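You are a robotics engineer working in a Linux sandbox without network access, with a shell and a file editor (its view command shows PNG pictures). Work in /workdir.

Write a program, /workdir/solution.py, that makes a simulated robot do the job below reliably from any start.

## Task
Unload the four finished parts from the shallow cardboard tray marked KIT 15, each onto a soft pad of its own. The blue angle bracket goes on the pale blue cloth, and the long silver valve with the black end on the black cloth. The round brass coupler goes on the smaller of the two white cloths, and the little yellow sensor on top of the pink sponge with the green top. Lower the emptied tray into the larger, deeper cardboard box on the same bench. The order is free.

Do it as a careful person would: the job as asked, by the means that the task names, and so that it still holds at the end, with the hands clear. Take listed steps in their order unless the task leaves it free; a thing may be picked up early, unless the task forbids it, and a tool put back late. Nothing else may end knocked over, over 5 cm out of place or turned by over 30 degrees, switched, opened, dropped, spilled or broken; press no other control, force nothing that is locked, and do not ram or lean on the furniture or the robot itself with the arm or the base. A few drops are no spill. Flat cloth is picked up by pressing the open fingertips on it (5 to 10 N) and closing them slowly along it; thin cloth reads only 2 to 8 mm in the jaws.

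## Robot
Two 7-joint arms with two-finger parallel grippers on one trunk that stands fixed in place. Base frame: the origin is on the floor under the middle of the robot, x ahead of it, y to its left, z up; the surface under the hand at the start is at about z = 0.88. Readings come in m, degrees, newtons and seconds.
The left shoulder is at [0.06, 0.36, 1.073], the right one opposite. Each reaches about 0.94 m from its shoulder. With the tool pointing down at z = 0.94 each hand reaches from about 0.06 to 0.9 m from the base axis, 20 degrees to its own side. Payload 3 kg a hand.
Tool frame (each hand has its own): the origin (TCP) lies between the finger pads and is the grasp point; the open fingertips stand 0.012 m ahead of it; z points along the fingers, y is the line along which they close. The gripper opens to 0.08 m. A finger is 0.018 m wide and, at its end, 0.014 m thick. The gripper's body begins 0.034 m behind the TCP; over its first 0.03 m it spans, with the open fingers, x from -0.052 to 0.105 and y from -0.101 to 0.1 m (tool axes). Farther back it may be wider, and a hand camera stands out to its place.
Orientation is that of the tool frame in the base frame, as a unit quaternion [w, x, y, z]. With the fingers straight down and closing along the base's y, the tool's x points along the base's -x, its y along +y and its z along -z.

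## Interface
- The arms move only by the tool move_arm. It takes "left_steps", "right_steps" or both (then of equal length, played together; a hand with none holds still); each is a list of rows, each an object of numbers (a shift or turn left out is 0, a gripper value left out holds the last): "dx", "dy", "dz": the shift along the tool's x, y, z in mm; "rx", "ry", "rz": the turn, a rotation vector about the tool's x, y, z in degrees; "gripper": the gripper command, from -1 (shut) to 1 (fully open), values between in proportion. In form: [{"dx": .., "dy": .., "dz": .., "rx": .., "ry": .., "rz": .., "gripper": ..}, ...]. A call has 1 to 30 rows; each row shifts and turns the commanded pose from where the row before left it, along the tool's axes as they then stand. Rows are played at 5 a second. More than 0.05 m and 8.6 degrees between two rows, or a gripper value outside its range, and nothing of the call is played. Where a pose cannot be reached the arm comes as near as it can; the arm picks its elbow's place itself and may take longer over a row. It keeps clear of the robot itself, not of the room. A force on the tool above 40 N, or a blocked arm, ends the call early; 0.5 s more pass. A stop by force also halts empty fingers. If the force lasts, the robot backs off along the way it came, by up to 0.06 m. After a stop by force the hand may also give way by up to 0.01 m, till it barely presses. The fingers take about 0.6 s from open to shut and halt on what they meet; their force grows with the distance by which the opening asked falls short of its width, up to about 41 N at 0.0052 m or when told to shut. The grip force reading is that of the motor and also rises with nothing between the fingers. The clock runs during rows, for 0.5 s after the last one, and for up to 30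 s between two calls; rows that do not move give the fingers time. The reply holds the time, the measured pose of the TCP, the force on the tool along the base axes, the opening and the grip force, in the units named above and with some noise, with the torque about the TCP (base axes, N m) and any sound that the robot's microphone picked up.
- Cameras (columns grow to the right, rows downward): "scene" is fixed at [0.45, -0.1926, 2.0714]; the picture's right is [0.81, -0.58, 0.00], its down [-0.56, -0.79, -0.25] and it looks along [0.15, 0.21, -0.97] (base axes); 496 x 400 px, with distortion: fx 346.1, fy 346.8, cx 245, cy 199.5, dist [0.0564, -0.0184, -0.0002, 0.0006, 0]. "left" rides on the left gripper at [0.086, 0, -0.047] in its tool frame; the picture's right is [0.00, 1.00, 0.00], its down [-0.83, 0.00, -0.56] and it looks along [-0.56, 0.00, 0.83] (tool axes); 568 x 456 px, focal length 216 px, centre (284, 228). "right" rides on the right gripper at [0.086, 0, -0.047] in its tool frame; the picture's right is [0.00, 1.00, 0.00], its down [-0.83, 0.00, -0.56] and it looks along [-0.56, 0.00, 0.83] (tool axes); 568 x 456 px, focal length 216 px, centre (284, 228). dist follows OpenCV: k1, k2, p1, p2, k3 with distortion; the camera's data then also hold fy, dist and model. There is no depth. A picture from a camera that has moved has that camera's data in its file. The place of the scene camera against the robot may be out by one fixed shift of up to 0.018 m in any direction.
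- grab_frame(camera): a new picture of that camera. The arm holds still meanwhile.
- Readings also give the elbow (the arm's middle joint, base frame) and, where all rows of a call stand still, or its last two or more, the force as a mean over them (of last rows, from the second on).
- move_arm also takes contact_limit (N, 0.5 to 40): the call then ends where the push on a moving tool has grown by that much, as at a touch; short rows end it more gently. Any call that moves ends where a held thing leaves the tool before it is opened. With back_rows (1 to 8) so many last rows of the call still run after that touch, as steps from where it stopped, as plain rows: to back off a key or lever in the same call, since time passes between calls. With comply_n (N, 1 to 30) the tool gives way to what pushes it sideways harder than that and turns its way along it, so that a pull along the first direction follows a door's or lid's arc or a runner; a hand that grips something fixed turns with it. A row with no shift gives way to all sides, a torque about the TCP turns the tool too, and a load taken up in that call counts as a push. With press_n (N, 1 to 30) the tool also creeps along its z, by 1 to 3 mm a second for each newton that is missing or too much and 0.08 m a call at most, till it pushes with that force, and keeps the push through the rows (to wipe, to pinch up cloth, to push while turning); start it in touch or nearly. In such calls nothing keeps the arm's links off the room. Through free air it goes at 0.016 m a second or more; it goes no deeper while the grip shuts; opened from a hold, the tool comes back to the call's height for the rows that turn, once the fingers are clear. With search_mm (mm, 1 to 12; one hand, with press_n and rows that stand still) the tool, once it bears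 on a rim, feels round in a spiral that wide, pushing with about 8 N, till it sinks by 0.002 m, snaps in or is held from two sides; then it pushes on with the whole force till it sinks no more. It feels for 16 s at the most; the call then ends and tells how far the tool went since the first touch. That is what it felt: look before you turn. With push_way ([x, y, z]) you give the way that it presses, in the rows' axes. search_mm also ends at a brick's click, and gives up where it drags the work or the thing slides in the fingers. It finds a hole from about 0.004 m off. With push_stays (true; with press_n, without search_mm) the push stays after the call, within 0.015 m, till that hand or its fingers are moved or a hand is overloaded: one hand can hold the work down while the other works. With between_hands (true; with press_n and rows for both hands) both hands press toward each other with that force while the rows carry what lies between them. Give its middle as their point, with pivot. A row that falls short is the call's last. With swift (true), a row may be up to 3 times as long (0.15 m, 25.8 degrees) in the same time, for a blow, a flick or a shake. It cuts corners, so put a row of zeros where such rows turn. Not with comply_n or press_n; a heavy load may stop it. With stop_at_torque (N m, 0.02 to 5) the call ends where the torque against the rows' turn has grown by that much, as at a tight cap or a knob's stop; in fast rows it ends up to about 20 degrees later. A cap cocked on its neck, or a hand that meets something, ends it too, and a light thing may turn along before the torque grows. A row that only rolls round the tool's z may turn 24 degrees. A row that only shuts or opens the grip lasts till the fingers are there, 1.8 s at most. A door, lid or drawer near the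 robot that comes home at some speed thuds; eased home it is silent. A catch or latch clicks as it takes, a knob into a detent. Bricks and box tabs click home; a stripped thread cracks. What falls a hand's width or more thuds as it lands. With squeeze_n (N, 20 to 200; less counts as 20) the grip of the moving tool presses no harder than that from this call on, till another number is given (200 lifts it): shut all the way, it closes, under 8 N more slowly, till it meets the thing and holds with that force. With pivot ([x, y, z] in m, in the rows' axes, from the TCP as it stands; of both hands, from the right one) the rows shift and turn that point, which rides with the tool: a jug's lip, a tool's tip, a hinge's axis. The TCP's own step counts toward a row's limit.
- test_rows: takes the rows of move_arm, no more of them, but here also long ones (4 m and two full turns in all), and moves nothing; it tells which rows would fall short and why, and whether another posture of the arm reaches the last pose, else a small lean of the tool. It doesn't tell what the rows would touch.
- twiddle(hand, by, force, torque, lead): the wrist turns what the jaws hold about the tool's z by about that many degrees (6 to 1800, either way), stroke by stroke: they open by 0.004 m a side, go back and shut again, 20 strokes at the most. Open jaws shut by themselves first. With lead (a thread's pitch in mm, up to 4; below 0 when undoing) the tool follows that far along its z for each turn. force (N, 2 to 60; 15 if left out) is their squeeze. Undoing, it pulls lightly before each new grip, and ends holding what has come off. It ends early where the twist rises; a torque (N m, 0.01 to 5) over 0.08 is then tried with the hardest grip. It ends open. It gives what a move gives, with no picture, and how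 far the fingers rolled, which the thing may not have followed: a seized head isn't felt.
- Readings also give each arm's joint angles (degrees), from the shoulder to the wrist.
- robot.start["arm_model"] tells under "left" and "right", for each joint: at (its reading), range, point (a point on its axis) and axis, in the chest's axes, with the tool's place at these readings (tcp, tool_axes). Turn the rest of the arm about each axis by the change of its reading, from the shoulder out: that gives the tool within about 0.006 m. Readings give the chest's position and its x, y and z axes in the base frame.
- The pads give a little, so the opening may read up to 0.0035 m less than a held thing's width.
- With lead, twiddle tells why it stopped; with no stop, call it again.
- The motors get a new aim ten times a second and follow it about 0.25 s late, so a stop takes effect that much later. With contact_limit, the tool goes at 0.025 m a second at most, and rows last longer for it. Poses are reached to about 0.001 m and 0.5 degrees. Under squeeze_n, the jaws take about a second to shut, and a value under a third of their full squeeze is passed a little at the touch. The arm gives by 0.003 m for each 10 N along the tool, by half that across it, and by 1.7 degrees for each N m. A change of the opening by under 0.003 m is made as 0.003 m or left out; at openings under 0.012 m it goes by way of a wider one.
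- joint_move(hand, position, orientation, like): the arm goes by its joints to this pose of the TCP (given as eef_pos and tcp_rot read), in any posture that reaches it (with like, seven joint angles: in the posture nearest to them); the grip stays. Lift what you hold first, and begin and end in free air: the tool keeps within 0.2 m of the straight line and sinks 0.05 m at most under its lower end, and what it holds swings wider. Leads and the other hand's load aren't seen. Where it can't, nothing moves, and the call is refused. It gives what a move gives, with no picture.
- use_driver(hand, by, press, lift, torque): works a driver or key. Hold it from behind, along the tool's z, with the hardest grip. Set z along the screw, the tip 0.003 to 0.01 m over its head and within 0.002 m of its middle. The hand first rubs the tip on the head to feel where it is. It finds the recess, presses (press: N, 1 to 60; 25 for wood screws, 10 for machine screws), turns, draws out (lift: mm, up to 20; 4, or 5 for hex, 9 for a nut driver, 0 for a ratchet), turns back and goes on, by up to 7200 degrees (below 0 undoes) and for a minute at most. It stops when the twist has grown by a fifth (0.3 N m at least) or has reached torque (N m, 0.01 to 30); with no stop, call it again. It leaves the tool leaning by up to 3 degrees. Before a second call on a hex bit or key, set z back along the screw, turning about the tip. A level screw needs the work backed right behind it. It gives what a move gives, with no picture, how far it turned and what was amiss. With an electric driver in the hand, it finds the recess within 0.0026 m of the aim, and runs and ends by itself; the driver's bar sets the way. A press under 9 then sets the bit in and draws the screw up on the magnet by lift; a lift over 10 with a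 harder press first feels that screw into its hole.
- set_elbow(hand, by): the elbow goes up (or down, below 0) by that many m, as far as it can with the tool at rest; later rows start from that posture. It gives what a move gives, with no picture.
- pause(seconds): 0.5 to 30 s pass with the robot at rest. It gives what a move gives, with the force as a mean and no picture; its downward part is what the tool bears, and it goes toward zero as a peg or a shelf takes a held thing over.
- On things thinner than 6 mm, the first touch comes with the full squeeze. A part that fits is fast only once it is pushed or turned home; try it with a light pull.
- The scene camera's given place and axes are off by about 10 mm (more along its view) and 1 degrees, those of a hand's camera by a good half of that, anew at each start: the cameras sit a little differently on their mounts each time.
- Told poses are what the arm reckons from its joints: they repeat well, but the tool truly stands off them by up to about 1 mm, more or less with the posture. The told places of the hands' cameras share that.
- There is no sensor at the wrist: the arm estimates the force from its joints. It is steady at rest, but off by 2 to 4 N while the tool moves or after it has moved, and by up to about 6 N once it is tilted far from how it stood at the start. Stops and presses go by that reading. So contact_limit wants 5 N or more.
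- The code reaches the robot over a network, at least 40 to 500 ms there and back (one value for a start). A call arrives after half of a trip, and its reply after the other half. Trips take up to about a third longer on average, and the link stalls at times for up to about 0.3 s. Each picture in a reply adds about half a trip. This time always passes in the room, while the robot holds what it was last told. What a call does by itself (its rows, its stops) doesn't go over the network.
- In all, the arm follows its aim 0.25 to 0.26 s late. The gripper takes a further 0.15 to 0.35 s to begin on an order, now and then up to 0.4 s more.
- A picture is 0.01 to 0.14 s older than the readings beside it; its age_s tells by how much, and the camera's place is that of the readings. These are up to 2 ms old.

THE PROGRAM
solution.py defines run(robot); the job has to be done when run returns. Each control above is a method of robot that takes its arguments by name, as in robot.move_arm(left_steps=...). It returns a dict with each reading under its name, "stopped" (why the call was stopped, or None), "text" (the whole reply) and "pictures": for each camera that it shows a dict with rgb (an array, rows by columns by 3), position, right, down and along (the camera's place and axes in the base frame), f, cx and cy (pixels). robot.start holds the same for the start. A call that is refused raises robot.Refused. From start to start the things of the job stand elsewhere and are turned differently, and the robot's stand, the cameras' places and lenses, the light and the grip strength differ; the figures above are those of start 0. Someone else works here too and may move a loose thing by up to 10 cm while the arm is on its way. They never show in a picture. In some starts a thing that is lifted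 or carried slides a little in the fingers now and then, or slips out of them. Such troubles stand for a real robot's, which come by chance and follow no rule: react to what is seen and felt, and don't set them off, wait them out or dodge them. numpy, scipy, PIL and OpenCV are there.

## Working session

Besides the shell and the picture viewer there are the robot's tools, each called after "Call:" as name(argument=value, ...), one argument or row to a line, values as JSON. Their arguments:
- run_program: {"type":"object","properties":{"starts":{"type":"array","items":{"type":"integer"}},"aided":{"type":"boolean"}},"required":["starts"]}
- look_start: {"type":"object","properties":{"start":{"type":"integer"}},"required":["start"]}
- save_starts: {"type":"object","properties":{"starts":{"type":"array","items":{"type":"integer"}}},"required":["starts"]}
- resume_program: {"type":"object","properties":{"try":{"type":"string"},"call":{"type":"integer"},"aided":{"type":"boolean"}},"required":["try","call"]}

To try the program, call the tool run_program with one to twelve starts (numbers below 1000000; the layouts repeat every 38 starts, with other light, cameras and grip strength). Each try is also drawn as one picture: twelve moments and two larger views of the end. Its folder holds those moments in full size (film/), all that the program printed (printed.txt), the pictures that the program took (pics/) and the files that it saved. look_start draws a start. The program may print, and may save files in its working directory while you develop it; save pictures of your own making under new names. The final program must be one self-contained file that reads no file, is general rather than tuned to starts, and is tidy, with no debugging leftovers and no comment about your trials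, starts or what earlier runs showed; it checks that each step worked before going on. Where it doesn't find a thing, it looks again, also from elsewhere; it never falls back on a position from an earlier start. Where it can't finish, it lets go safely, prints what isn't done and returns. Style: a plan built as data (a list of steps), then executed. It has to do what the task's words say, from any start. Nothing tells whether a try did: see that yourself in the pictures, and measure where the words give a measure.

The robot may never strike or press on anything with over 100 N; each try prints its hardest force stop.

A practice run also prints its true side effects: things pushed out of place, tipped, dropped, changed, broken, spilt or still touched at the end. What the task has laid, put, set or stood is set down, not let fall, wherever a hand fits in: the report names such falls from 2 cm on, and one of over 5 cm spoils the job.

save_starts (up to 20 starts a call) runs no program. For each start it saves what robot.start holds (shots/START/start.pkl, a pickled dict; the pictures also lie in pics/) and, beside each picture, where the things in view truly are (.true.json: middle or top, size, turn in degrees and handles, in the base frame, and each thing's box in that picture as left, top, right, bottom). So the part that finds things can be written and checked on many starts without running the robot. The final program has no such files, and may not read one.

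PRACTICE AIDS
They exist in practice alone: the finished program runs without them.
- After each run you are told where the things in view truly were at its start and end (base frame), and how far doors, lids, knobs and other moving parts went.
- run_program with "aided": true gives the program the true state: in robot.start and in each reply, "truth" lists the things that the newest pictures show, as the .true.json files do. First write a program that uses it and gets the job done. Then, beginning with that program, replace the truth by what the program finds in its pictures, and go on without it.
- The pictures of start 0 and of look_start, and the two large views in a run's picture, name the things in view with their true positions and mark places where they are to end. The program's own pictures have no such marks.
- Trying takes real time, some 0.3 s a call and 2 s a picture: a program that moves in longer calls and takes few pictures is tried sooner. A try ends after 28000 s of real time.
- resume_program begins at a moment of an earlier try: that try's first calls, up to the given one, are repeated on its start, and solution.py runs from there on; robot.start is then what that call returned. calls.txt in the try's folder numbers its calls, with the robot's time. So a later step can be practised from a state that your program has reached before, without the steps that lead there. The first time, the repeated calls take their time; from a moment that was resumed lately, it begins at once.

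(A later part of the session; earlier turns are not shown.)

```bash
cd /workdir; cat dev/p0.py dev/p2.py
```

```text
"""Unload the kit tray onto the soft pads, then lower the tray into the shipping box.

The hand cameras are calibrated on the fingertips, and every thing is located by fitting its shape to
the pictures. Grips, set-downs and routes are chosen with a model of the arms and of what was seen.
Lengths are in metres, angles in radians unless named otherwise, poses are 4 x 4 matrices.
"""
from collections import Counter, namedtuple
from contextlib import contextmanager
from itertools import product

import cv2
import numpy as np
from scipy.optimize import least_squares
from scipy.sparse.csgraph import dijkstra
from scipy.spatial.distance import cdist
from scipy.spatial.transform import Rotation

# ---------------------------------------------------------------------------------------- geometry

X, Y, Z = np.eye(3)
RANDOM = np.random.default_rng(0)


def turn(axis, angle):
    """Rotation matrices about one axis, for an angle or an array of angles."""
    x, y, z = axis
    cross = np.array([[0, -z, y], [z, 0, -x], [-y, x, 0]], float)
    angle = np.asarray(angle, float)[..., None, None]
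    return np.eye(3) + np.sin(angle) * cross + (1 - np.cos(angle)) * (cross @ cross)


def frame(rotation=np.eye(3), position=(0, 0, 0)):
    rotation, position = np.asarray(rotation, float), np.asarray(position, float)
    pose = np.zeros(np.broadcast_shapes(rotation.shape[:-2], position.shape[:-1]) + (4, 4))
    pose[..., :3, :3], pose[..., :3, 3], pose[..., 3, 3] = rotation, position, 1
    return pose


def twist(values):
    """The pose given by a shift and a rotation vector."""
    return frame(Rotation.from_rotvec(values[3:]).as_matrix(), values[:3])


def apply(pose, points):
    return points @ np.swapaxes(pose[..., :3, :3], -1, -2) + pose[..., None, :3, 3]


def moved(pose, shift):
    return frame(position=shift) @ pose


def raised(pose, height):
    return moved(pose, (0, 0, height))


def unit(vectors):
    return vectors / np.maximum(np.linalg.norm(vectors, axis=-1, keepdims=True), 1e-9)


def heading(pose):
    return np.arctan2(pose[1, 0], pose[0, 0])


def shortfall(value, wanted):
    """A cost that grows from 0 to 1 as the value falls from what is wanted to nothing."""
    return (np.maximum(wanted - value, 0) / wanted) ** 2


def gap(pose, other):
    """How far two poses lie apart, as a distance and an angle."""
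    between = np.linalg.inv(pose) @ other
    return np.linalg.norm(between[:3, 3]), Rotation.from_matrix(between[:3, :3]).magnitude()


# ------------------------------------------------------------------------------------------ shapes

class Solid:
    """A box, or a round prism standing in that box, of one material. Extents are given in mm."""

    def __init__(self, material, x, y, z, sides=4):
        self.material = material
        low, high = np.array([x, y, z], float).T / 1000
        self.centre, self.half = (low + high) / 2, (high - low) / 2
        angles = (np.arange(sides) + 0.5) * 2 * np.pi / sides
        ring = np.c_[np.cos(angles), np.sin(angles), 0 * angles] * (np.sqrt(2) if sides == 4 else 1)
        self.corners = self.centre + np.r_[ring - Z, ring + Z] * self.half

    def edges(self):
        """Points along the edges: place, direction, and the normals of the two faces that meet there."""
        foot, top = np.split(self.corners, 2)
        walls = unit(np.cross(np.roll(foot, -1, 0) - foot, Z))
        lines = []
        for i in range(len(foot)):
            after = (i + 1) % len(foot)
            lines += [(foot[i], foot[after], walls[i], -Z), (top[i], top[after], walls[i], Z),
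                      (foot[i], top[i], walls[i], walls[i - 1])]
        spacing = max(0.004, self.half.max() / 8)
        rows = []
        for start, end, one, other in lines:
            count = int(np.linalg.norm(end - start) / spacing + 0.5)
            rows += [(start + (end - start) * (k + 1) / (count + 1), unit(end - start), one, other)
                     for k in range(count)]
        return np.array(rows)


class Shape:
    """What a thing looks like (solids), what it blocks (blocks) and the ways it can lie (rests)."""

    def __init__(self, solids, blocks=None, rests=(np.eye(3),), period=360):
        self.solids, self.blocks, self.rests, self.period = solids, blocks or solids, rests, period
        self.edges = [solid.edges() for solid in solids]
        self.corners = np.concatenate([solid.corners for solid in solids])
        self.edge_points = np.concatenate([self.corners] + [edges[::2, 0] for edges in self.edges])
        self.low, self.high = self.corners.min(0), self.corners.max(0)
        self.middle = (self.low + self.high) / 2
        self.radius = np.linalg.norm(self.high - self.low) / 2

    def lying(self, rotation, x, y, floor):
        """The pose, with this rotation, that has the middle over (x, y) and rests on the floor."""
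        middle, lowest = rotation @ self.middle, (rotation[..., 2, :] @ self.corners.T).min(-1)
        return frame(rotation, np.stack([x - middle[..., 0], y - middle[..., 1], floor - lowest], -1))


def slab(material, length, width, height, period=180):
    return Shape([Solid(material, (-length / 2, length / 2), (-width / 2, width / 2), (0, height))], period=period)


def carton(length, width, height, wall=4):
    x, y = length / 2, width / 2
    sheets = [((-x, x), (-y, y), (0, wall)),
              ((-x, x), (-y, wall - y), (0, height)), ((-x, x), (y - wall, y), (0, height)),
              ((-x, wall - x), (-y, y), (0, height)), ((x - wall, x), (-y, y), (0, height))]
    return Shape([Solid('card', (-x, x), (-y, y), (0, height))], [Solid('card', *s) for s in sheets], period=180)


UPRIGHT, ON_SIDE, ON_OTHER_SIDE, ON_BACK = (turn(X, a * np.pi / 2) for a in (0, 1, -1, 2))
ON_END, ON_OTHER_END = turn(Y, -np.pi / 2), turn(Y, np.pi / 2)

SHAPES = {
    'bracket': Shape([Solid('blue', (-30, 30), (-25, 25), (0, 5)), Solid('blue', (-30, 30), (20, 25), (0, 45))],
                     rests=(UPRIGHT, ON_OTHER_SIDE, ON_END, ON_OTHER_END, turn(X, np.radians(138)))),
    'valve': Shape([Solid('silver', (-52, 18), (-14, 14), (0, 29)), Solid('black', (18, 52), (-15, 15), (0, 38)),
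                    Solid('amber', (26, 46), (-10, 10), (38, 52))]
                   + [Solid('amber', (x - 5.5, x + 5.5), (-5.5, 5.5), (29, 33), 6) for x in (-38, -17, 4)],
                   [Solid('silver', (-52, 18), (-15, 15), (0, 33)), Solid('black', (18, 52), (-15, 15), (0, 40)),
                    Solid('plug', (25, 46), (-11, 11), (40, 53))],
                   rests=(UPRIGHT, ON_SIDE, ON_OTHER_SIDE)),
    'coupler': Shape([Solid('brass', (-12.5, 12.5), (-12.5, 12.5), (0, 19), 10),
                      Solid('silver', (-13.5, 13.5), (-13.5, 13.5), (19, 41), 10),
                      Solid('steel', (-14, 14), (-14, 14), (41, 42), 10),
                      Solid('amber', (-6.8, 6.8), (-6.8, 6.8), (41.7, 42), 18)],
                     [Solid('body', (-12, 12), (-12, 12), (0, 42))], rests=(UPRIGHT, ON_SIDE, ON_BACK)),
    'sensor': Shape([Solid('yellow', (-27, 13), (-13, 13), (0, 22)), Solid('silver', (13, 27), (-5, 5), (6, 16))],
                    rests=(UPRIGHT, ON_SIDE, ON_OTHER_SIDE, ON_BACK, ON_END, ON_OTHER_END)),
    'tray': carton(240, 180, 45),
    'box': carton(300, 240, 90),
    'blue cloth': slab('pale', 220, 220, 1, 90),
    'black cloth': slab('black', 220, 220, 1, 90),
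    'large white cloth': slab('white', 220, 220, 1, 90),
    'small white cloth': slab('rag', 157, 157, 2, 90),
    'sponge': Shape([Solid('green', (-45, 45), (-30, 30), (24, 32)), Solid('pink', (-44, 44), (-29, 29), (0, 25))],
                    period=180),
    # The ink mixer is bolted to the bench, so it also tells where the rail, the shelf and the press behind it are.
    'mixer': Shape([Solid('olive', (-130, 130), (-130, 130), (0, 100)),
                    Solid('olive', (118, 130), (-126, 126), (100, 255)),
                    Solid('olive', (130, 155), (-130, 130), (0, 4))],
                   [Solid('body', (-130, 130), (-131, 131), (0, 257)),
                    Solid('handle', (-170, -130), (-110, 110), (30, 220)),
                    Solid('flange', (130, 155), (-130, 130), (0, 8)),
                    Solid('tubs', (-330, -100), (-500, -180), (0, 125)),
                    Solid('rail', (320, 360), (-900, 1150), (0, 70)),
                    Solid('post', (322, 355), (1115, 1150), (70, 700)),
                    Solid('post', (322, 355), (-70, -35), (70, 700)),
                    Solid('shelf', (80, 330), (-900, 1150), (680, 1000)),
                    Solid('press', (620, 900), (-900, 0), (0, 520))]),
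}
BENCH, SHEET = 0.88, 0.004
LAMP = np.array([(-0.016, 0, 0.022)])
BETWEEN_ARMS = np.array([0.52, 0, BENCH])


# ------------------------------------------------------------------------------------------ vision

ANY = 9
# Each material as soft ranges (zero, full, full, zero) of its brightness against the bench's, of the
# strength and hue (degrees) of its log colour ratios, and of its cream tint.
MATERIALS = {
    'card': dict(strength=(0.1, 0.38, 0.8, 1.1), hue=(36, 48, 65, 72)),
    'blue': dict(strength=(0.15, 0.55, ANY, 10), hue=(195, 210, 255, 270)),
    'yellow': dict(strength=(0.45, 0.9, ANY, 10), hue=(58, 66, 86, 96)),
    'brass': dict(strength=(0.3, 0.8, ANY, 10), hue=(42, 52, 76, 86)),
    'amber': dict(strength=(0.08, 0.45, ANY, 10), hue=(38, 50, 80, 95)),
    'olive': dict(strength=(0.12, 0.6, ANY, 10), hue=(64, 71, 95, 110)),
    'green': dict(strength=(0.1, 0.45, ANY, 10), hue=(115, 132, 170, 190)),
    'pink': dict(strength=(0.1, 0.3, ANY, 10), hue=(300, 320, 370, 390)),
    'pale': dict(strength=(0.02, 0.11, 0.2, 0.35), hue=(180, 205, 255, 280), light=(0.6, 0.9, ANY, 10)),
    'silver': dict(strength=(-2, -1, 0.08, 0.42), light=(0.35, 0.75, ANY, 10)),
    'steel': dict(strength=(-2, -1, 0.12, 0.42), light=(0.15, 0.4, ANY, 10)),
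    'black': dict(strength=(-2, -1, 0.3, 0.9), light=(-2, -1, 0.3, 0.75)),
    'white': dict(strength=(-2, -1, 0.08, 0.14), cream=(-0.15, 0.7, ANY, 10)),
    'pad': dict(light=(-2, -1, 0.1, 0.9)),
}
MATERIALS['rag'] = MATERIALS['white']
# How closely an outline can be told, in metres; a rag is only roughly square.
GRAIN = dict.fromkeys(MATERIALS, 0.001) | {'rag': 0.0025}
NOMINAL_MOUNT = frame(np.array([[0, -0.8269, -0.5623], [1, 0, 0], [0, -0.5623, 0.8269]]), (0.086, 0, -0.047))
PAD_FACE = dict(x=0.0088, inner=0.0015, outer=0.0091, rear=-0.0065, tip=0.0093)

FEATURE_WEIGHTS = np.float32([1, 1.5, 1.5])
EDGE_SIDE = np.array([[1, 2, 3, 3, 3, 2, 0, 0, 0, 0, 0, 0, 0]], np.float32) / 14

Marks = namedtuple('Marks', 'points normals targets found quality')
Sighting = namedtuple('Sighting', 'pose match seen')


def colour_features(rgb):
    """Log brightness and the log ratios red : green and green : blue."""
    sharp, soft = (np.log(cv2.GaussianBlur(rgb.astype(np.float32), (0, 0), blur) + 4) for blur in (0.6, 1.1))
    return np.dstack([sharp.max(2), soft[..., 0] - soft[..., 1], soft[..., 1] - soft[..., 2]])


def edge_directions(features):
    """The direction of the change at each pixel, as a vector of twice its angle that fades where there is only grain."""
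    dx, dy = (cv2.Sobel(features, -1, *order, scale=1 / 8) * FEATURE_WEIGHTS for order in ((1, 0), (0, 1)))
    tensor = np.dstack([term.sum(2) for term in (dx * dx - dy * dy, 2 * dx * dy, dx * dx + dy * dy)])
    tensor = cv2.GaussianBlur(tensor, (0, 0), 0.9)
    return tensor[..., :2] / (tensor[..., 2:] + 0.012 ** 2)


def sample(image, pixels):
    flat = pixels.reshape(-1, pixels.shape[-2], 2).astype(np.float32)
    return cv2.remap(image, flat, None, cv2.INTER_LINEAR).reshape(pixels.shape[:-1] + image.shape[2:])


class Camera:
    """What is learnt about one hand camera: how it sits on its mount, and what grey looks like to it."""

    def __init__(self):
        self.offset = np.zeros(6)
        self.grey = np.zeros(3, np.float32)

    def balance(self, views):
        pixels = np.concatenate([view.features[:280:4, ::4].reshape(-1, 3) for view in views])
        pixels = pixels[pixels[:, 0] > np.percentile(pixels[:, 0], 35)]
        for width in (0.25, 0.15, 0.08):
            self.grey = np.median(pixels[np.hypot(*(pixels - self.grey)[:, 1:].T) < width], 0)


class View:
    """One picture of a hand camera."""

    def __init__(self, picture, camera, opening):
        self.camera, self.opening = camera, opening
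        self.told = frame(np.array([picture[k] for k in ('right', 'down', 'along')]).T, picture['position'])
        self.focal, self.centre = picture['f'], np.array([picture['cx'], picture['cy']])
        self.features = colour_features(picture['rgb'])
        self.directions = edge_directions(self.features)
        self.maps, self.mask = {}, None

    def pose(self, offset=None):
        return self.told @ twist(self.camera.offset if offset is None else offset)

    def tool(self):
        return self.told @ np.linalg.inv(NOMINAL_MOUNT)

    def project(self, points, offset=None):
        """Pixels of base-frame points; those behind the camera land far outside the picture."""
        pose = self.pose(offset)
        local = (points - pose[:3, 3]) @ pose[:3, :3]
        return local[..., :2] / np.maximum(local[..., 2:], 1e-4) * self.focal + self.centre

    def likeness(self, material):
        """How much each pixel looks like the material, from 0 to 1."""
        if material not in self.maps:
            light, red, yellow = np.moveaxis(self.features - self.camera.grey, 2, 0)
            values = dict(light=np.exp(light), strength=np.hypot(red, yellow), cream=light + 4 * (yellow - red),
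                          hue=(np.degrees(np.arctan2(yellow, red)) - 30) % 360 + 30)
            grades = [np.interp(values[k], span, (0, 1, 1, 0)) for k, span in MATERIALS[material].items()]
            self.maps[material] = np.prod(grades, 0).astype(np.float32)
        return self.maps[material]

    def unobstructed(self):
        """1 where the picture shows the room, 0 where it shows the hand."""
        if self.mask is None:
            self.mask = np.ones(self.features.shape[:2], np.float32)
            for solid in hand_outline(self.opening):
                pixels = self.project(apply(self.tool(), solid.corners)).clip(-3000, 3000)
                cv2.fillConvexPoly(self.mask, cv2.convexHull(pixels.astype(np.int32)), 0)
            self.mask = cv2.erode(self.mask, np.ones((7, 7)), borderValue=0)
        return self.mask

    def blank_out(self, shape, pose):
        """Count a thing that the hand holds as part of the hand."""
        camera, (height, width) = self.pose(), self.unobstructed().shape
        columns, rows = np.meshgrid(np.arange(1.5, width, 4), np.arange(1.5, height, 4))
        rays = np.c_[(np.c_[columns.ravel(), rows.ravel()] - self.centre) / self.focal, np.ones(rows.size)]
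        free = np.min([crossings(camera[:3, 3], apply(camera, rays), pose, block) for block in shape.blocks], 0) > 1
        self.mask *= cv2.resize(cv2.erode(np.float32(free).reshape(rows.shape), np.ones((5, 5))), (width, height))
< truncated lines 299-318 >
...ast + 0.2))
        best = (drops * (1 - 0.3 * np.abs(steps) / reach)).argmax(1)
        rows, inner = np.arange(len(best)), best.clip(1, len(steps) - 2)
        before, peak, after = (drops[rows, inner + k] for k in (-1, 0, 1))
        offsets = steps[inner] + 0.25 * ((after - before) / np.maximum(2 * peak - before - after, 1e-6)).clip(-2, 2)
        found = (peak > 0.17) & (best == inner)
        targets = pixels + (offsets * found)[:, None] * zoom * normals
        doubled = np.c_[normals[:, 0] ** 2 - normals[:, 1] ** 2, 2 * normals.prod(1)]
        parallel = (sample(self.directions, targets) * doubled).sum(1)
        filled = np.minimum(2 * inside[:, len(steps) // 2, 0], 1)
        quality = (found + parallel * filled) / 2 * np.exp(-(offsets * found / 3) ** 2)
        return Marks(points, normals / zoom, targets, found, quality)


def hand_outline(opening):
    """The fingers and the body of a hand as its own camera sees them, in the tool frame."""
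    half = opening * 500
    solids = [Solid('hand', (-20, 22), (-100, 100), (-42, -34))]
    for sign in (-1, 1):
        for inner, outer, z in ((-2, 15, (-10, 11)), (6, 21, (-20, -8)), (8, 27, (-34, -18))):
            solids.append(Solid('hand', (-11, 11), sorted((sign * (half + inner), sign * (half + outer))), z))
    return solids


def crossings(eye, points, pose, solid):
    """Where the sight lines enter a slightly shrunk solid, as a share of the way to the points (inf: nowhere)."""
    start = (eye - pose[:3, 3]) @ pose[:3, :3] - solid.centre
    way = (points - eye) @ pose[:3, :3] + 1e-12
    half = np.maximum(solid.half - 0.001, 0.0003)
    near, far = (-np.sign(way) * half - start) / way, (np.sign(way) * half - start) / way
    return np.where((near.max(1) < far.min(1)) & (far.min(1) > 0), near.max(1), np.inf)


def outline_marks(view, shape, pose, others, reach):
    """Trace the part of a thing's outline that this view can show. Also gives the size of the whole outline."""
    eye, marks, total = view.pose()[:3, 3], [], 0
    for solid, edges in zip(shape.solids, shape.edges):
        points = apply(pose, edges[:, 0])
        directions, one, other = (edges[:, k] @ pose[:3, :3].T for k in (1, 2, 3))
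        facing, sight = (((eye - points) * one).sum(1) > 0) != (((eye - points) * other).sum(1) > 0), unit(eye - points)
        keep = facing & (np.abs((sight * directions).sum(1)) < 0.9)
        total += keep.sum()
        keep &= sample(view.unobstructed(), view.project(points).clip(-9, 2000)) > 0.99
        if not keep.any():
            continue
        for place, block in [(pose, s) for s in shape.solids if s is not solid] + others:
            entry = crossings(eye, points, place, block)
            keep &= entry == np.inf if block.material == solid.material != 'card' else entry > 0.99
        if keep.any():
            marks.append(view.trace(solid.material, points[keep], directions[keep], (one + other)[keep], reach))
    return (Marks(*map(np.concatenate, zip(*marks))) if marks else None), total


def misfit(view, marks, move=np.eye(4), offset=None):
    """Distances in the picture between the moved outline and the edges that were found."""
    pixels = view.project(apply(move, marks.points[marks.found]), offset)
    return ((pixels - marks.targets[marks.found]) * marks.normals[marks.found]).sum(1)


def shifted(shape, pose, values):
    """The move by a shift and a rotation vector about the middle of a thing."""
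    middle = frame(position=apply(pose, shape.middle[None])[0])
    return middle @ twist(values) @ np.linalg.inv(middle)


ON_PLANE, IN_SPACE = np.eye(6)[[0, 1, 5]], np.eye(6)


def fit(views, shape, pose, others=(), reaches=(9, 5, 3), freedoms=ON_PLANE):
    """Move a thing from a first guess till its outline lies on the edges in the pictures."""
    scale = np.repeat([0.01, 0.01 / shape.radius], 3)
    for reach in reaches:
        traced = [(view, outline_marks(view, shape, pose, list(others), reach)[0]) for view in views]
        traced = [(view, marks) for view, marks in traced if marks is not None]
        if sum(marks.found.sum() for _, marks in traced) < 8:
            break

        def errors(values):
            move = shifted(shape, pose, values @ freedoms * scale)
            return np.concatenate([misfit(view, marks, move) for view, marks in traced] + [values])

        values = least_squares(errors, np.zeros(len(freedoms)), loss='cauchy', f_scale=reach / 3, max_nfev=8).x
        pose = shifted(shape, pose, values @ freedoms * scale) @ pose
    return judge(views, shape, pose, others)


def judge(views, shape, pose, others=()):
    """The share of the outline in view that lies on edges, and how much of the outline the best view shows."""
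    hits = shown = seen = 0
    for view in views:
        marks, total = outline_marks(view, shape, pose, list(others), 4)
        if marks is not None:
            hits += marks.quality.sum()
            shown += len(marks.found)
            seen = max(seen, len(marks.found) / total)
    return Sighting(pose, hits / (shown + 4), seen)


def guess_mixer(views):
    """The mixer's likeliest pose, square to the robot and to one side: where its walls part olive from the rest."""
    pairs = [((140, y, 4), (173, y, 0)) for y in (-90, -30, 30, 90)]
    for side, k in product((-1, 1), range(4)):
        pairs += [((60 * k - 90, 130 * side, 15), (60 * k - 90, 148 * side, 0)),
                  ((-112, 130 * side, 20 + 20 * k), (-148, 130 * side, 20 + 20 * k)),
                  ((112, 130 * side, 30 + 20 * k), (148, 130 * side, 30 + 20 * k)),
                  ((130, 112 * side, 120 + 35 * k), (130, 148 * side, 120 + 35 * k))]
    x, y = np.mgrid[0.2:1.1:0.012, -1:1:0.012].reshape(2, -1)
    poses = frame(turn(Z, np.pi * (y > 0)), np.c_[x, y, np.full_like(x, BENCH)])
    score = 0
    for view in views:
        inner, outer = (view.project(apply(poses, points / 1000)).clip(-9, 2000) for points in np.swapaxes(pairs, 0, 1))
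        shown = sample(view.unobstructed(), inner) * sample(view.unobstructed(), outer)
        score += (shown * (sample(view.likeness('olive'), inner) - sample(view.likeness('olive'), outer))).sum(1)
    return poses[score.argmax()], score.max()


def guesses(views, shape, rest, area, count, taken):
    """Likely poses of a thing in an area (x from, x to, y from, y to) and off the taken places, by its plan view."""
    cell = np.clip(shape.radius / 14, 0.0025, 0.01)
    rim = int(shape.radius * 1.2 / cell) + 4
    xs, ys = (np.arange(low - rim * cell, high + rim * cell, cell) for low, high in np.reshape(area, (2, 2)))
    base = shape.lying(rest, 0, 0, BENCH)
    layers = []
    for solid in shape.solids:
        corners = apply(base, solid.corners)
        height = 0.85 * corners[:, 2].max() + 0.15 * corners[:, 2].min()
        grid = np.stack(np.broadcast_arrays(xs[None], ys[:, None], height), -1)
        total = weight = 0
        for view in views:
            pixels = view.project(grid).clip(-9, 2000)
            shown = sample(view.unobstructed(), pixels)
            total, weight = total + shown * (sample(view.likeness(solid.material), pixels) - 0.3), weight + shown
        layers.append((corners, total / np.maximum(weight, 1)))
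    yaws = np.radians(np.arange(0, shape.period, 15))
    scores = np.zeros((len(yaws), len(ys), len(xs)), np.float32)
    for score, yaw in zip(scores, yaws):
        for corners, layer in layers:
            inside = np.zeros((2 * rim + 1,) * 2, np.float32)
            plan = (corners @ turn(Z, yaw).T)[:, :2] / cell + rim
            cv2.fillConvexPoly(inside, cv2.convexHull(np.round(plan).astype(np.int32)), 1)
            ring = cv2.dilate(inside, np.ones((7, 7))) - inside
            score += cv2.filter2D(layer, -1, inside / inside.sum() - 0.8 * ring / ring.sum())
    scores, xs, ys = scores[:, rim:-rim, rim:-rim], xs[rim:-rim], ys[rim:-rim]
    spots = np.stack(np.broadcast_arrays(xs[None], ys[:, None], BENCH), -1)
    for pose, other in taken:
        local = np.abs(apply(np.linalg.inv(pose), spots) - other.middle)[..., :2]
        scores[:, (local < (other.high - other.middle)[:2] + 0.6 * (shape.high - shape.middle)[:2].min()).all(-1)] = 0
    poses = []
    for _ in range(count):
        k, row, column = np.unravel_index(scores.argmax(), scores.shape)
        if scores[k, row, column] < 0.12:
            break
        poses.append(shape.lying(turn(Z, yaws[k]) @ rest, xs[column], ys[row], BENCH))
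        like = np.arange(k - 2, k + 3) % len(yaws)
        scores[like, max(row - 6, 0):row + 7, max(column - 6, 0):column + 7] = 0
    return poses


def edge_support(view, shape, poses, blur):
    """For many poses of a thing at once, how well its edges follow those in the picture that touch its materials."""
    own = cv2.dilate(np.max([view.likeness(solid.material) for solid in shape.solids], 0), np.ones((3, 3)))
    blur = np.clip(blur * view.focal / np.linalg.norm(poses[0, :3, 3] - view.told[:3, 3]), 1, 12)
    field = blur * cv2.GaussianBlur(view.directions * (own * view.unobstructed())[..., None], (0, 0), blur)
    edges = np.concatenate(shape.edges)
    edges = edges[::len(edges) // 40]
    pixels, ahead = (view.project(apply(poses, edges[:, 0] + step * edges[:, 1])) for step in (0, 0.001))
    x, y = np.moveaxis(unit(ahead - pixels), -1, 0)
    return (sample(field, pixels.clip(-9, 2000)) * np.stack([y * y - x * x, -2 * x * y], -1)).sum(-1).mean(-1)


def colour_support(view, shape, poses):
    """For many poses of a thing at once, how well the picture shows the materials of its main solids."""
    grades = []
    for solid in shape.solids[:2]:
        pixels = view.project(apply(poses, solid.centre + 0.6 * (solid.corners[::len(solid.corners) // 8] - solid.centre)))
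        grades.append(sample(view.likeness(solid.material) * view.unobstructed(), pixels.clip(-9, 2000)).mean(-1))
    return np.mean(grades, 0)


def leaning_guess(views, shape, near, size=12000):
    """A likely pose of a thing that fell near a point and may lean on something, by a random search that narrows."""
    tilts = Rotation.from_rotvec(RANDOM.uniform(-0.9, 0.9, (size, 3)) * (1, 1, 0)).as_matrix()
    rotations = tilts @ turn(Z, RANDOM.uniform(0, 2 * np.pi, size)) @ RANDOM.choice(shape.rests, size)
    places = (near + RANDOM.uniform(-1, 1, (size, 3)) * (0.06 + shape.radius / 2)) * (1, 1, 0)
    places[::5, 2] = RANDOM.uniform(0, 0.09, size // 5)
    for spread in (0.2, 0.15, 0.11, 0.08, 0.05, 0.03):
        poses = shape.lying(rotations, *(places + BENCH * Z).T)
        scores = (sum(edge_support(view, shape, poses, 0.4 * spread * shape.radius) for view in views)
                  * sum(colour_support(view, shape, poses) for view in views) ** 2)
        parents = np.repeat(np.argsort(-scores)[:200], 20)
        noise = RANDOM.normal(0, 0.6 * spread, (len(parents), 6))
        rotations = Rotation.from_rotvec(noise[:, 3:]).as_matrix() @ rotations[parents]
        places = places[parents] + noise[:, :3] * shape.radius * (0.6, 0.6, 0.2)
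        places[:, 2] = places[:, 2].clip(0, None)
    return poses[scores.argmax()]


def lamp_contrast(view, pose):
    """How clearly the view shows a pale spot, and no print, on the face where the sensor, lying so, has its lamp."""
    spots = LAMP + np.mgrid[-5:6, -5:6, :1].reshape(3, -1).T / 1000
    ring = 0.005 * np.r_[[np.zeros(3)], turn(Z, np.radians(range(0, 360, 45))) @ X]
    around, beside = (sample(view.features, view.project(apply(pose, points)).clip(-9, 2000))
                      for points in (spots[:, None] + ring, spots + 0.014 * X))
    blue = around @ (1, -1, -1)
    return (blue[:, 0] - blue[:, 1:].max(1)).max() - 2 * beside[:, 0].std()


def pad_edges(opening):
    """The tip and outer edges of the black face of both finger pads: points, directions, outward."""
    face, rows = PAD_FACE, []
    for sign, share in product((-1, 1), np.linspace(0.2, 0.8, 5)):
        y = sign * (opening / 2 + face['inner'] + share * (face['outer'] - face['inner']))
        z = face['rear'] + share * (face['tip'] - face['rear'])
        rows += [((face['x'], y, face['tip']), Y, Z), ((face['x'], sign * (opening / 2 + face['outer']), z), Z, sign * Y)]
    return np.swapaxes(np.array(rows), 0, 1)


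def pad_marks(view, reach):
    points, directions, outward = pad_edges(view.opening)
    tool = view.tool()
    return view.trace('pad', apply(tool, points), directions @ tool[:3, :3].T, outward @ tool[:3, :3].T, reach)


def align_on_pads(camera, views):
    """A first estimate of the camera's shift on its mount, from where its pictures show the finger pads."""
    dark = cv2.GaussianBlur(np.mean([view.likeness('pad') for view in views], 0), (0, 0), 1.5)
    points, _, outward = pad_edges(views[0].opening)
    probes = np.concatenate([points + depth * outward for depth in (0.0015, -0.0015, -0.006)])
    probes, weights = apply(np.linalg.inv(NOMINAL_MOUNT), probes), np.repeat([-1, 1, 0.5], len(points))
    steps = np.arange(-0.024, 0.0241, 0.001)
    shifts = np.stack(np.meshgrid(steps, steps, 0, indexing='ij'), -1).reshape(-1, 3)
    best = []
    for depth in np.arange(-0.04, 0.0401, 0.002):
        local = probes - (shifts + depth * Z)[:, None]
        score = sample(dark, local[..., :2] / local[..., 2:] * views[0].focal + views[0].centre) @ weights
        best.append((score.max(), *shifts[score.argmax(), :2], depth))
    camera.offset = np.r_[max(best)[1:], 0, 0, 0]


def calibrate(cameras, views, things, blocks):
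    """Refine the cameras' offsets and the things' poses together, on the pads and on the things' outlines."""
    names = list(things)
    for reach in (5, 3, 3):
        pads = [(view, pad_marks(view, reach)) for view in views]
        traced = [(view, name, outline_marks(view, SHAPES[name], things[name], blocks(name), reach)[0])
                  for view in views for name in names]

        def unpack(values):
            offsets = dict(zip(cameras, values[:6 * len(cameras)].reshape(-1, 6) * 0.008))
            moves = values[6 * len(cameras):].reshape(-1, 3) * (0.01, 0.01, 0.1) @ ON_PLANE
            return offsets, {name: shifted(SHAPES[name], things[name], move) for name, move in zip(names, moves)}

        def errors(values):
            offsets, moves = unpack(values)
            return np.concatenate([misfit(view, marks, offset=offsets[view.camera]) for view, marks in pads]
                                  + [misfit(view, marks, moves[name], offsets[view.camera])
                                     for view, name, marks in traced if marks is not None] + [values])

        start = np.r_[np.concatenate([camera.offset for camera in cameras]) / 0.008, np.zeros(3 * len(names))]
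        offsets, moves = unpack(least_squares(errors, start, loss='cauchy', f_scale=reach / 3, max_nfev=10).x)
        for camera in cameras:
            camera.offset = offsets[camera]
        things.update({name: moves[name] @ things[name] for name in names})
    for view in views:
        view.mask = None
```

```bash
cd /workdir; cat dev/p3.py; cat dev/p5.py
```

```text
# -------------------------------------------------------------------------------------------- arms

DOWN = np.diag([-1.0, 1.0, -1.0])
FULL_OPENING, WRIST, REACH = 0.08, 0.207, 0.81
SWIVELS = np.radians([0, -30, 30])
HAND_HULL = np.array([(0, -0.06, -0.06), (0, 0.06, -0.06), (0.06, 0, -0.06), (0, 0, -0.02)])


class Trouble(Exception):
    """A step did not go as intended."""


@contextmanager
def reported():
    """Print what goes wrong in a block, and go on after it."""
    try:
        yield
    except Trouble as trouble:
        print(trouble)


def hand_spheres(opening):
    """Spheres (x, y, z, radius) that cover a hand, in its tool frame."""
    rows = []
    for sign, x in product((-1, 1), (-0.008, 0, 0.008)):
        rows += [(x, sign * (opening / 2 + y), 0.011, 0.001) for y in (0.002, 0.006, 0.01)]
        for z in np.linspace(0.011, -0.034, 10):
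            rows.append((x, sign * (opening / 2 + np.interp(z, (-0.026, -0.006), (0.025, 0.0135))), z, 0.001))
    rows += [(x, y, -0.046, 0.012) for x in (-0.009, 0.009) for y in np.linspace(-0.09, 0.09, 16)]
    rows += [(0, y, z, 0.031) for y in np.linspace(-0.075, 0.075, 5) for z in (-0.07, -0.095)]
    rows += [(-0.036, y, z, 0.018) for y in (-0.008, 0.008) for z in (-0.062, -0.08)]
    rows += [(0.087, 0, -0.058, 0.024), (0.052, 0, -0.072, 0.014)]
    rows += [(x, y, -0.13, 0.03) for x in (-0.012, 0.012) for y in (-0.06, 0.06)]
    return np.array(rows)


def jaw_spheres(opening):
    """Spheres that fill the gap between the fingertips."""
    return np.array([(x, y, 0.009, 0.002) for x in (-0.007, 0.007) for y in np.linspace(-0.5, 0.5, 14) * opening])


class Arm:
    """One arm: its kinematics, its latest readings and its basic moves."""

    def __init__(self, robot, side):
        self.robot, self.side, self.camera = robot, side, Camera()
        self.outward, self.hold = (1 if side == 'left' else -1), None
        model = robot.start['arm_model'][side]
        chest = frame(np.array(robot.start['chest axes']).T, robot.start['chest position'])
        self.points = apply(chest, np.array(model['point']))
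        self.axes = unit(np.array(model['axis']) @ chest[:3, :3].T)
        self.zero = np.radians(model['at'])
        self.low, self.high = np.radians(model['range']).T
        self.tool = chest @ frame(Rotation.from_matrix(np.array(model['tool_axes']).T).as_matrix(), model['tcp'])
        self.shoulder, bend, elbow, wrist = self.points[[1, 2, 3, 5]]
        across = -self.outward * self.axes[5]
        spheres = ([(1, self.shoulder + k * (bend - self.shoulder), 0.07) for k in (0, 0.35, 0.7)]
                   + [(2, elbow + k * self.axes[3], 0.072) for k in (-0.06, 0, 0.06)]
                   + [(4, elbow + k * (wrist - elbow), 0.06) for k in (0.15, 0.3, 0.45)]
                   + [(4, elbow + k * (wrist - elbow) + 0.075 * across, 0.05) for k in (0.55, 0.7, 0.85, 1)]
                   + [(5, wrist + k * across, 0.055) for k in (0.025, -0.022)]
                   + [(5, self.tool[:3, 3] - k * self.tool[:3, 2], 0.048) for k in (0.125, 0.165, 0.205, 0.245)])
        self.owners, self.centres, self.radii = map(np.array, zip(*spheres))
        self.read(robot.start)

    def read(self, reply):
        w, x, y, z = reply[f'{self.side}_tcp_rot']
        self.pose = frame(Rotation.from_quat([x, y, z, w]).as_matrix(), reply[f'{self.side}_eef_pos'])
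        self.joints = np.radians(reply[f'{self.side}_joint angles'])
        self.opening = reply[f'{self.side}_opening']
        self.stopped = reply['stopped']

    def links(self, joints):
        pose, poses = np.eye(4), []
        for k, (axis, point) in enumerate(zip(self.axes, self.points)):
            rotation = turn(axis, joints[..., k] - self.zero[k])
            pose = pose @ frame(rotation, point - rotation @ point)
            poses.append(pose)
        return np.stack(poses, -3)

    def tool_at(self, joints):
        return self.links(joints)[..., 6, :, :] @ self.tool

    def bulk(self, joints):
        """The centres of the spheres that cover the arm, then points within the hand."""
        links = self.links(joints)
        owners = links[..., self.owners, :, :]
        centres = np.einsum('...ij,...j->...i', owners[..., :3, :3], self.centres) + owners[..., :3, 3]
        return np.concatenate([centres, apply(links[..., 6, :, :] @ self.tool, HAND_HULL)], -2)

    def first_guess(self, goals, swivels):
        """Elbow-up postures that face the goals, with the third joint at the given swivels."""
        joints = np.tile(np.radians([0, 20, 0, 90, 0, 75, 0]), (len(goals), 1))
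        offset = goals[:, :3, 3] - self.shoulder
        joints[:, 0] = np.arctan2(offset[:, 1], offset[:, 0]) * self.axes[0, 2] - 0.6 * swivels
        joints[:, 2] = swivels
        left = np.linalg.inv(self.tool_at(joints)) @ goals
        roll = np.arctan2(left[:, 1, 0] - left[:, 0, 1], left[:, 0, 0] + left[:, 1, 1])
        joints[:, 6] = roll * np.sign(self.axes[6] @ self.tool[:3, 2])
        return joints

    def solve(self, goals, joints, steps=14):
        """Postures for the goals, with the third joint kept as given; also which of them are usable."""
        joints, free = joints.copy(), [0, 1, 3, 4, 5, 6]
        middle = (self.low[6] + self.high[6]) / 2
        for _ in range(steps):
            links = self.links(joints)
            tool = links[:, 6] @ self.tool
            axes = np.einsum('nkij,kj->nki', links[..., :3, :3], self.axes)
            points = np.einsum('nkij,kj->nki', links[..., :3, :3], self.points) + links[..., :3, 3]
            jacobian = np.concatenate([np.cross(axes, tool[:, None, :3, 3] - points), 0.3 * axes], -1)[:, free]
            miss = np.c_[goals[:, :3, 3] - tool[:, :3, 3], 0.15 * np.cross(tool[:, :3, :3], goals[:, :3, :3], axis=1).sum(2)]
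            step = np.linalg.solve(jacobian @ jacobian.transpose(0, 2, 1) + 5e-5 * np.eye(6), jacobian @ miss[..., None])[..., 0]
            joints[:, free] += step / np.maximum(1, np.abs(step).max(1, keepdims=True) / 0.5)
        joints[:, 6] = (joints[:, 6] - middle + np.pi) % (2 * np.pi) + middle - np.pi
        inside = np.minimum(joints - self.low, self.high - joints).min(1) > np.radians(4)
        return joints, inside & (np.linalg.norm(miss, axis=1) < 0.001) & (joints[:, 3] > np.radians(37))

    def strain(self, joints):
        """A cost for postures that are nearly stretched, near a joint's stop or swivelled."""
        degrees = np.degrees(joints)
        room = np.degrees(np.minimum(joints - self.low, self.high - joints)).min(1)
        return (shortfall(degrees[:, 3] - 32, 25) + shortfall(room, 20) + shortfall(np.abs(degrees[:, 5]), 25)
                + 0.3 * (degrees[:, 2] / 30) ** 2)

    def rows_through(self, poses):
        """Rows that lead from the present pose through the given ones."""
        steps = np.linalg.inv(np.r_[self.pose[None], poses[:-1]]) @ poses
        values = np.c_[1000 * steps[:, :3, 3], np.degrees(Rotation.from_matrix(steps[:, :3, :3]).as_rotvec())]
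        return [dict(zip(('dx', 'dy', 'dz', 'rx', 'ry', 'rz'), row)) for row in values.tolist()]

    def play(self, rows, **options):
        for first in range(0, len(rows), 30):
            try:
                self.read(self.robot.move_arm(**{f'{self.side}_steps': rows[first:first + 30]}, **options))
            except self.robot.Refused as refusal:
                raise Trouble(f'a move of the {self.side} arm was refused: {refusal}') from refusal
            if self.stopped:
                break

    def line(self, goal, speed=0.08, **options):
        """Move straight to the goal. Tells whether the move ran to its end."""
        distance, angle = gap(self.pose, goal)
        shares = np.linspace(0, 1, int(max(distance / (speed / 5), np.degrees(angle) / 5)) + 2)[1:, None]
        spin = Rotation.from_matrix(goal[:3, :3] @ self.pose[:3, :3].T).as_rotvec()
        poses = frame(Rotation.from_rotvec(shares * spin).as_matrix() @ self.pose[:3, :3],
                      self.pose[:3, 3] + shares * (goal - self.pose)[:3, 3])
        self.play(self.rows_through(poses), **options)
        return not self.stopped and gap(self.pose, goal)[0] < 0.008

    def swing(self, joints):
        """Move by the joints to a posture; if that is refused, lead the tool along the same way."""
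        goal = self.tool_at(joints)
        x, y, z, w = Rotation.from_matrix(goal[:3, :3]).as_quat().tolist()
        try:
            self.read(self.robot.joint_move(hand=self.side, position=goal[:3, 3].tolist(), orientation=[w, x, y, z],
                                            like=np.degrees(joints).tolist()))
        except self.robot.Refused:
            way = np.linspace(self.joints, joints, int(np.degrees(np.abs(joints - self.joints).sum()) / 2.5) + 2)
            self.play(self.rows_through(self.tool_at(way[1:])))
        if self.stopped or gap(self.pose, goal)[0] > 0.01:
            raise Trouble(f'the {self.side} arm did not arrive: {self.stopped}')

    def set_fingers(self, opening, **options):
        self.play([{'gripper': float(np.clip(2 * opening / FULL_OPENING - 1, -1, 1))}], **options)

    def look(self):
        return View(self.robot.grab_frame(camera=self.side)['pictures'][self.side], self.camera, self.opening)


# ----------------------------------------------------------------------------------- what lies where

PARTS = ('bracket', 'valve', 'coupler', 'sensor')
# Each of these is looked for after the ones before it, which hide it or look like it.
SEARCH_ORDER = ('box', 'tray', 'blue cloth', 'black cloth', 'large white cloth', 'small white cloth', 'sponge') + PARTS
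# Goals that are no things: any bare place within good reach, and the place that a thing was taken from.
ASIDE, BACK = 'bench', 'place it came from'
LOOK_ALIKES = {'tray': ('box',), 'box': ('tray',), 'small white cloth': ('large white cloth',)}
# How well an outline has to match, and how much of it has to show, to tell that a thing is still in its place,
# that it is in a new place, and that there is no need to try other places.
STILL_THERE, ELSEWHERE, CERTAIN = Sighting(None, 0.36, 0.2), Sighting(None, 0.47, 0.35), Sighting(None, 0.64, 0.2)
# The last two matches have to be better by this much for things with long, plain edges, which partly fit anywhere.
STRICTNESS = dict.fromkeys(SHAPES, 0.1) | dict.fromkeys(PARTS, 0) | {'box': 0.2, 'tray': 0.2}


def reaches_for(name):
    """How far, in pixels, the passes of a fit search for a thing's edges."""
    return (9, 5, 3) if name in PARTS else (14, 9, 5, 3)


class Bench:
    """The poses of the things, as last seen.

    A thing that has gone from there is doubtful until it is seen again, and fresh from then till the next move.
    One that slipped out of the fingers is fallen until it has been set down; it may lean on something."""

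    def __init__(self):
        self.things, self.doubtful, self.fresh, self.fallen = {}, set(), set(), set()

    def knows(self, name):
        return name in self.things and name not in self.doubtful

    def without(self, *names):
        return {name: pose for name, pose in self.things.items() if name not in names}

    def blocks(self, name):
        """What may hide the named thing."""
        return [(pose, block) for other, pose in self.without(name, *self.doubtful).items()
                if 'cloth' not in other for block in SHAPES[other].blocks]

    def middle(self, name):
        return apply(self.things[name], SHAPES[name].middle[None])[0]

    def covers(self, name, point, border=0):
        """Whether the point lies over the named thing, at least the border in from its edges."""
        if name not in self.things:
            return False
        return (np.abs(apply(np.linalg.inv(self.things[name]), point[None])[0]) < SHAPES[name].high - border)[:2].all()

    def settled(self, name, pose):
        """The pose brought to rest on what lies under it."""
        shape, floor = SHAPES[name], BENCH
        middle = apply(pose, shape.middle[None])[0]
        for support in ('box', 'tray', 'sponge') if name in PARTS else ('box',) if name == 'tray' else ():
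            if self.covers(support, middle):
                floor = self.things[support][2, 3] + (SHAPES[support].high[2] if support == 'sponge' else SHEET)
        rest = nearest_rest(shape, pose)
        spin = pose[:3, :3] @ rest.T
        yaw = np.arctan2(spin[1, 0] - spin[0, 1], spin[0, 0] + spin[1, 1])
        return shape.lying(turn(Z, yaw) @ rest, *middle[:2], floor)

    def leans(self, name):
        distance, angle = gap(self.things[name], self.settled(name, self.things[name]))
        return distance > 0.02 or angle > 0.15

    def is_tipped(self, name):
        return name == 'sensor' and self.things[name][2, 2] < 0.9

    def whereabouts(self, name):
        """Where a thing was last seen or, a part not seen yet, where the tray is. None if that is not known."""
        anchor = 'tray' if name in PARTS and name not in self.things else name
        return self.middle(anchor) if anchor in self.things else None

    def candidates(self, name, views, near):
        """First guesses for a thing from the pictures, near a point or else anywhere, in each way it can lie."""
        shape, spots = SHAPES[name], bench_spots(self.things['mixer'], 0.03)
        area = np.c_[spots.min(0), spots.max(0)][:2] if near is None else near[:2, None] + (-0.26, 0.26)
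        taken = [(self.things[other], SHAPES[other]) for other in ('mixer', *LOOK_ALIKES.get(name, ()))
                 if self.knows(other) and not (name in self.things and self.covers(other, self.middle(name)))]
        count = 3 if name in PARTS else 6
        return [self.settled(name, pose) for rest in shape.rests
                for pose in guesses(views, shape, rest, area, count, taken)]

    def is_possible(self, name, pose):
        """Whether a pose is on the bench and, for a part, not within another part."""
        middle = apply(pose, SHAPES[name].middle[None])
        rivals = [other for other in PARTS if name in PARTS and other != name and self.knows(other)]
        return is_bare({other: self.things[other] for other in ('mixer', *rivals)}, middle, 0.003)[0]

    def sightings(self, name, views, near):
        """Fits of a thing in new places, each with a handicap that favours plain ways to lie."""
        shape, others, guessed = SHAPES[name], self.blocks(name), self.candidates(name, views, near)
        leaning = [leaning_guess(views, shape, near) for _ in range(5 * (name in self.fallen and len(views) > 1))]
        for guess in guessed + [self.settled(name, pose) for pose in leaning]:
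            yield fit(views, shape, guess, others, reaches_for(name)), 0.06 * (guess[2, 2] < 0.9)
        for guess in leaning:
            yield fit(views, shape, guess, others, freedoms=IN_SPACE), 0.14

    def locate(self, name, views, near=None):
        """Find a thing in the views, around its whereabouts or a given point. Tells whether it was seen."""
        near = self.whereabouts(name) if near is None else near
        bar = ELSEWHERE.match + STRICTNESS[name] * (1.2 if name in self.fallen else 1)
        options, certain = [], False
        if name in self.things:
            sighting = fit(views, SHAPES[name], self.things[name], self.blocks(name), reaches_for(name))
            stayed = gap(self.things[name], sighting.pose)[0] < 0.012 and self.knows(name)
            if sighting.seen > STILL_THERE.seen and sighting.match > (STILL_THERE.match if stayed else bar):
                options = [(sighting.match + 0.1 * stayed, sighting.pose)]
                certain = stayed and sighting.match > CERTAIN.match + STRICTNESS[name]
        if not certain:
            options += [(sighting.match - handicap, sighting.pose) for sighting, handicap in self.sightings(name, views, near)
                        if sighting.seen > ELSEWHERE.seen and sighting.match > bar and self.is_possible(name, sighting.pose)]
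        if options:
            self.things[name] = max(options, key=lambda option: option[0])[1]
            self.doubtful.discard(name)
            self.fresh.add(name)
        return bool(options)

    def update(self, view, wanted=(), held=None):
        """Bring up to date the things that the view shows well, and the wanted ones if it shows them at all."""
        eye = view.pose()[:3, 3]
        for name in SEARCH_ORDER:
            if name in self.things and name != held and name not in self.fallen & self.doubtful:
                offset = eye - self.middle(name)
                if name in wanted or np.linalg.norm(offset) < 0.3 + SHAPES[name].radius and unit(offset)[2] > 0.6:
                    seen = judge([view], SHAPES[name], self.things[name], self.blocks(name)).seen
                    if seen > (STILL_THERE.seen + 0.05 if name in wanted else 0.6) and not self.locate(name, [view]):
                        self.doubtful.add(name)

    def holds(self, step):
        """Whether the step's thing is known to lie on, or in, its goal."""
        if not all(map(self.knows, step)) or self.leans(step.thing) or self.is_tipped(step.thing):
            return False
        border = 0.085 if step.thing == 'tray' else 0.3 * SHAPES[step.goal].high[:2].min()
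        return self.covers(step.goal, self.middle(step.thing), border)

    def landings(self, hold, goal):
        """Poses in which a held thing may be set down at a goal, and their costs."""
        if goal == 'box':
            return landings_in_box(hold, self.things[goal])
        if goal in SHAPES:
            return landings_on_pad(hold, goal, self.things[goal])
        poses, costs = landings_aside(hold, self.things)
        return (np.r_[[hold.origin], poses], np.r_[0, costs + 5]) if goal == BACK else (poses, costs)

    def cargo(self):
        return [name for name in PARTS if name in self.things and self.covers('tray', self.middle(name))]

    def is_unloaded(self):
        return all(name in self.things for name in PARTS) and not self.cargo()
```

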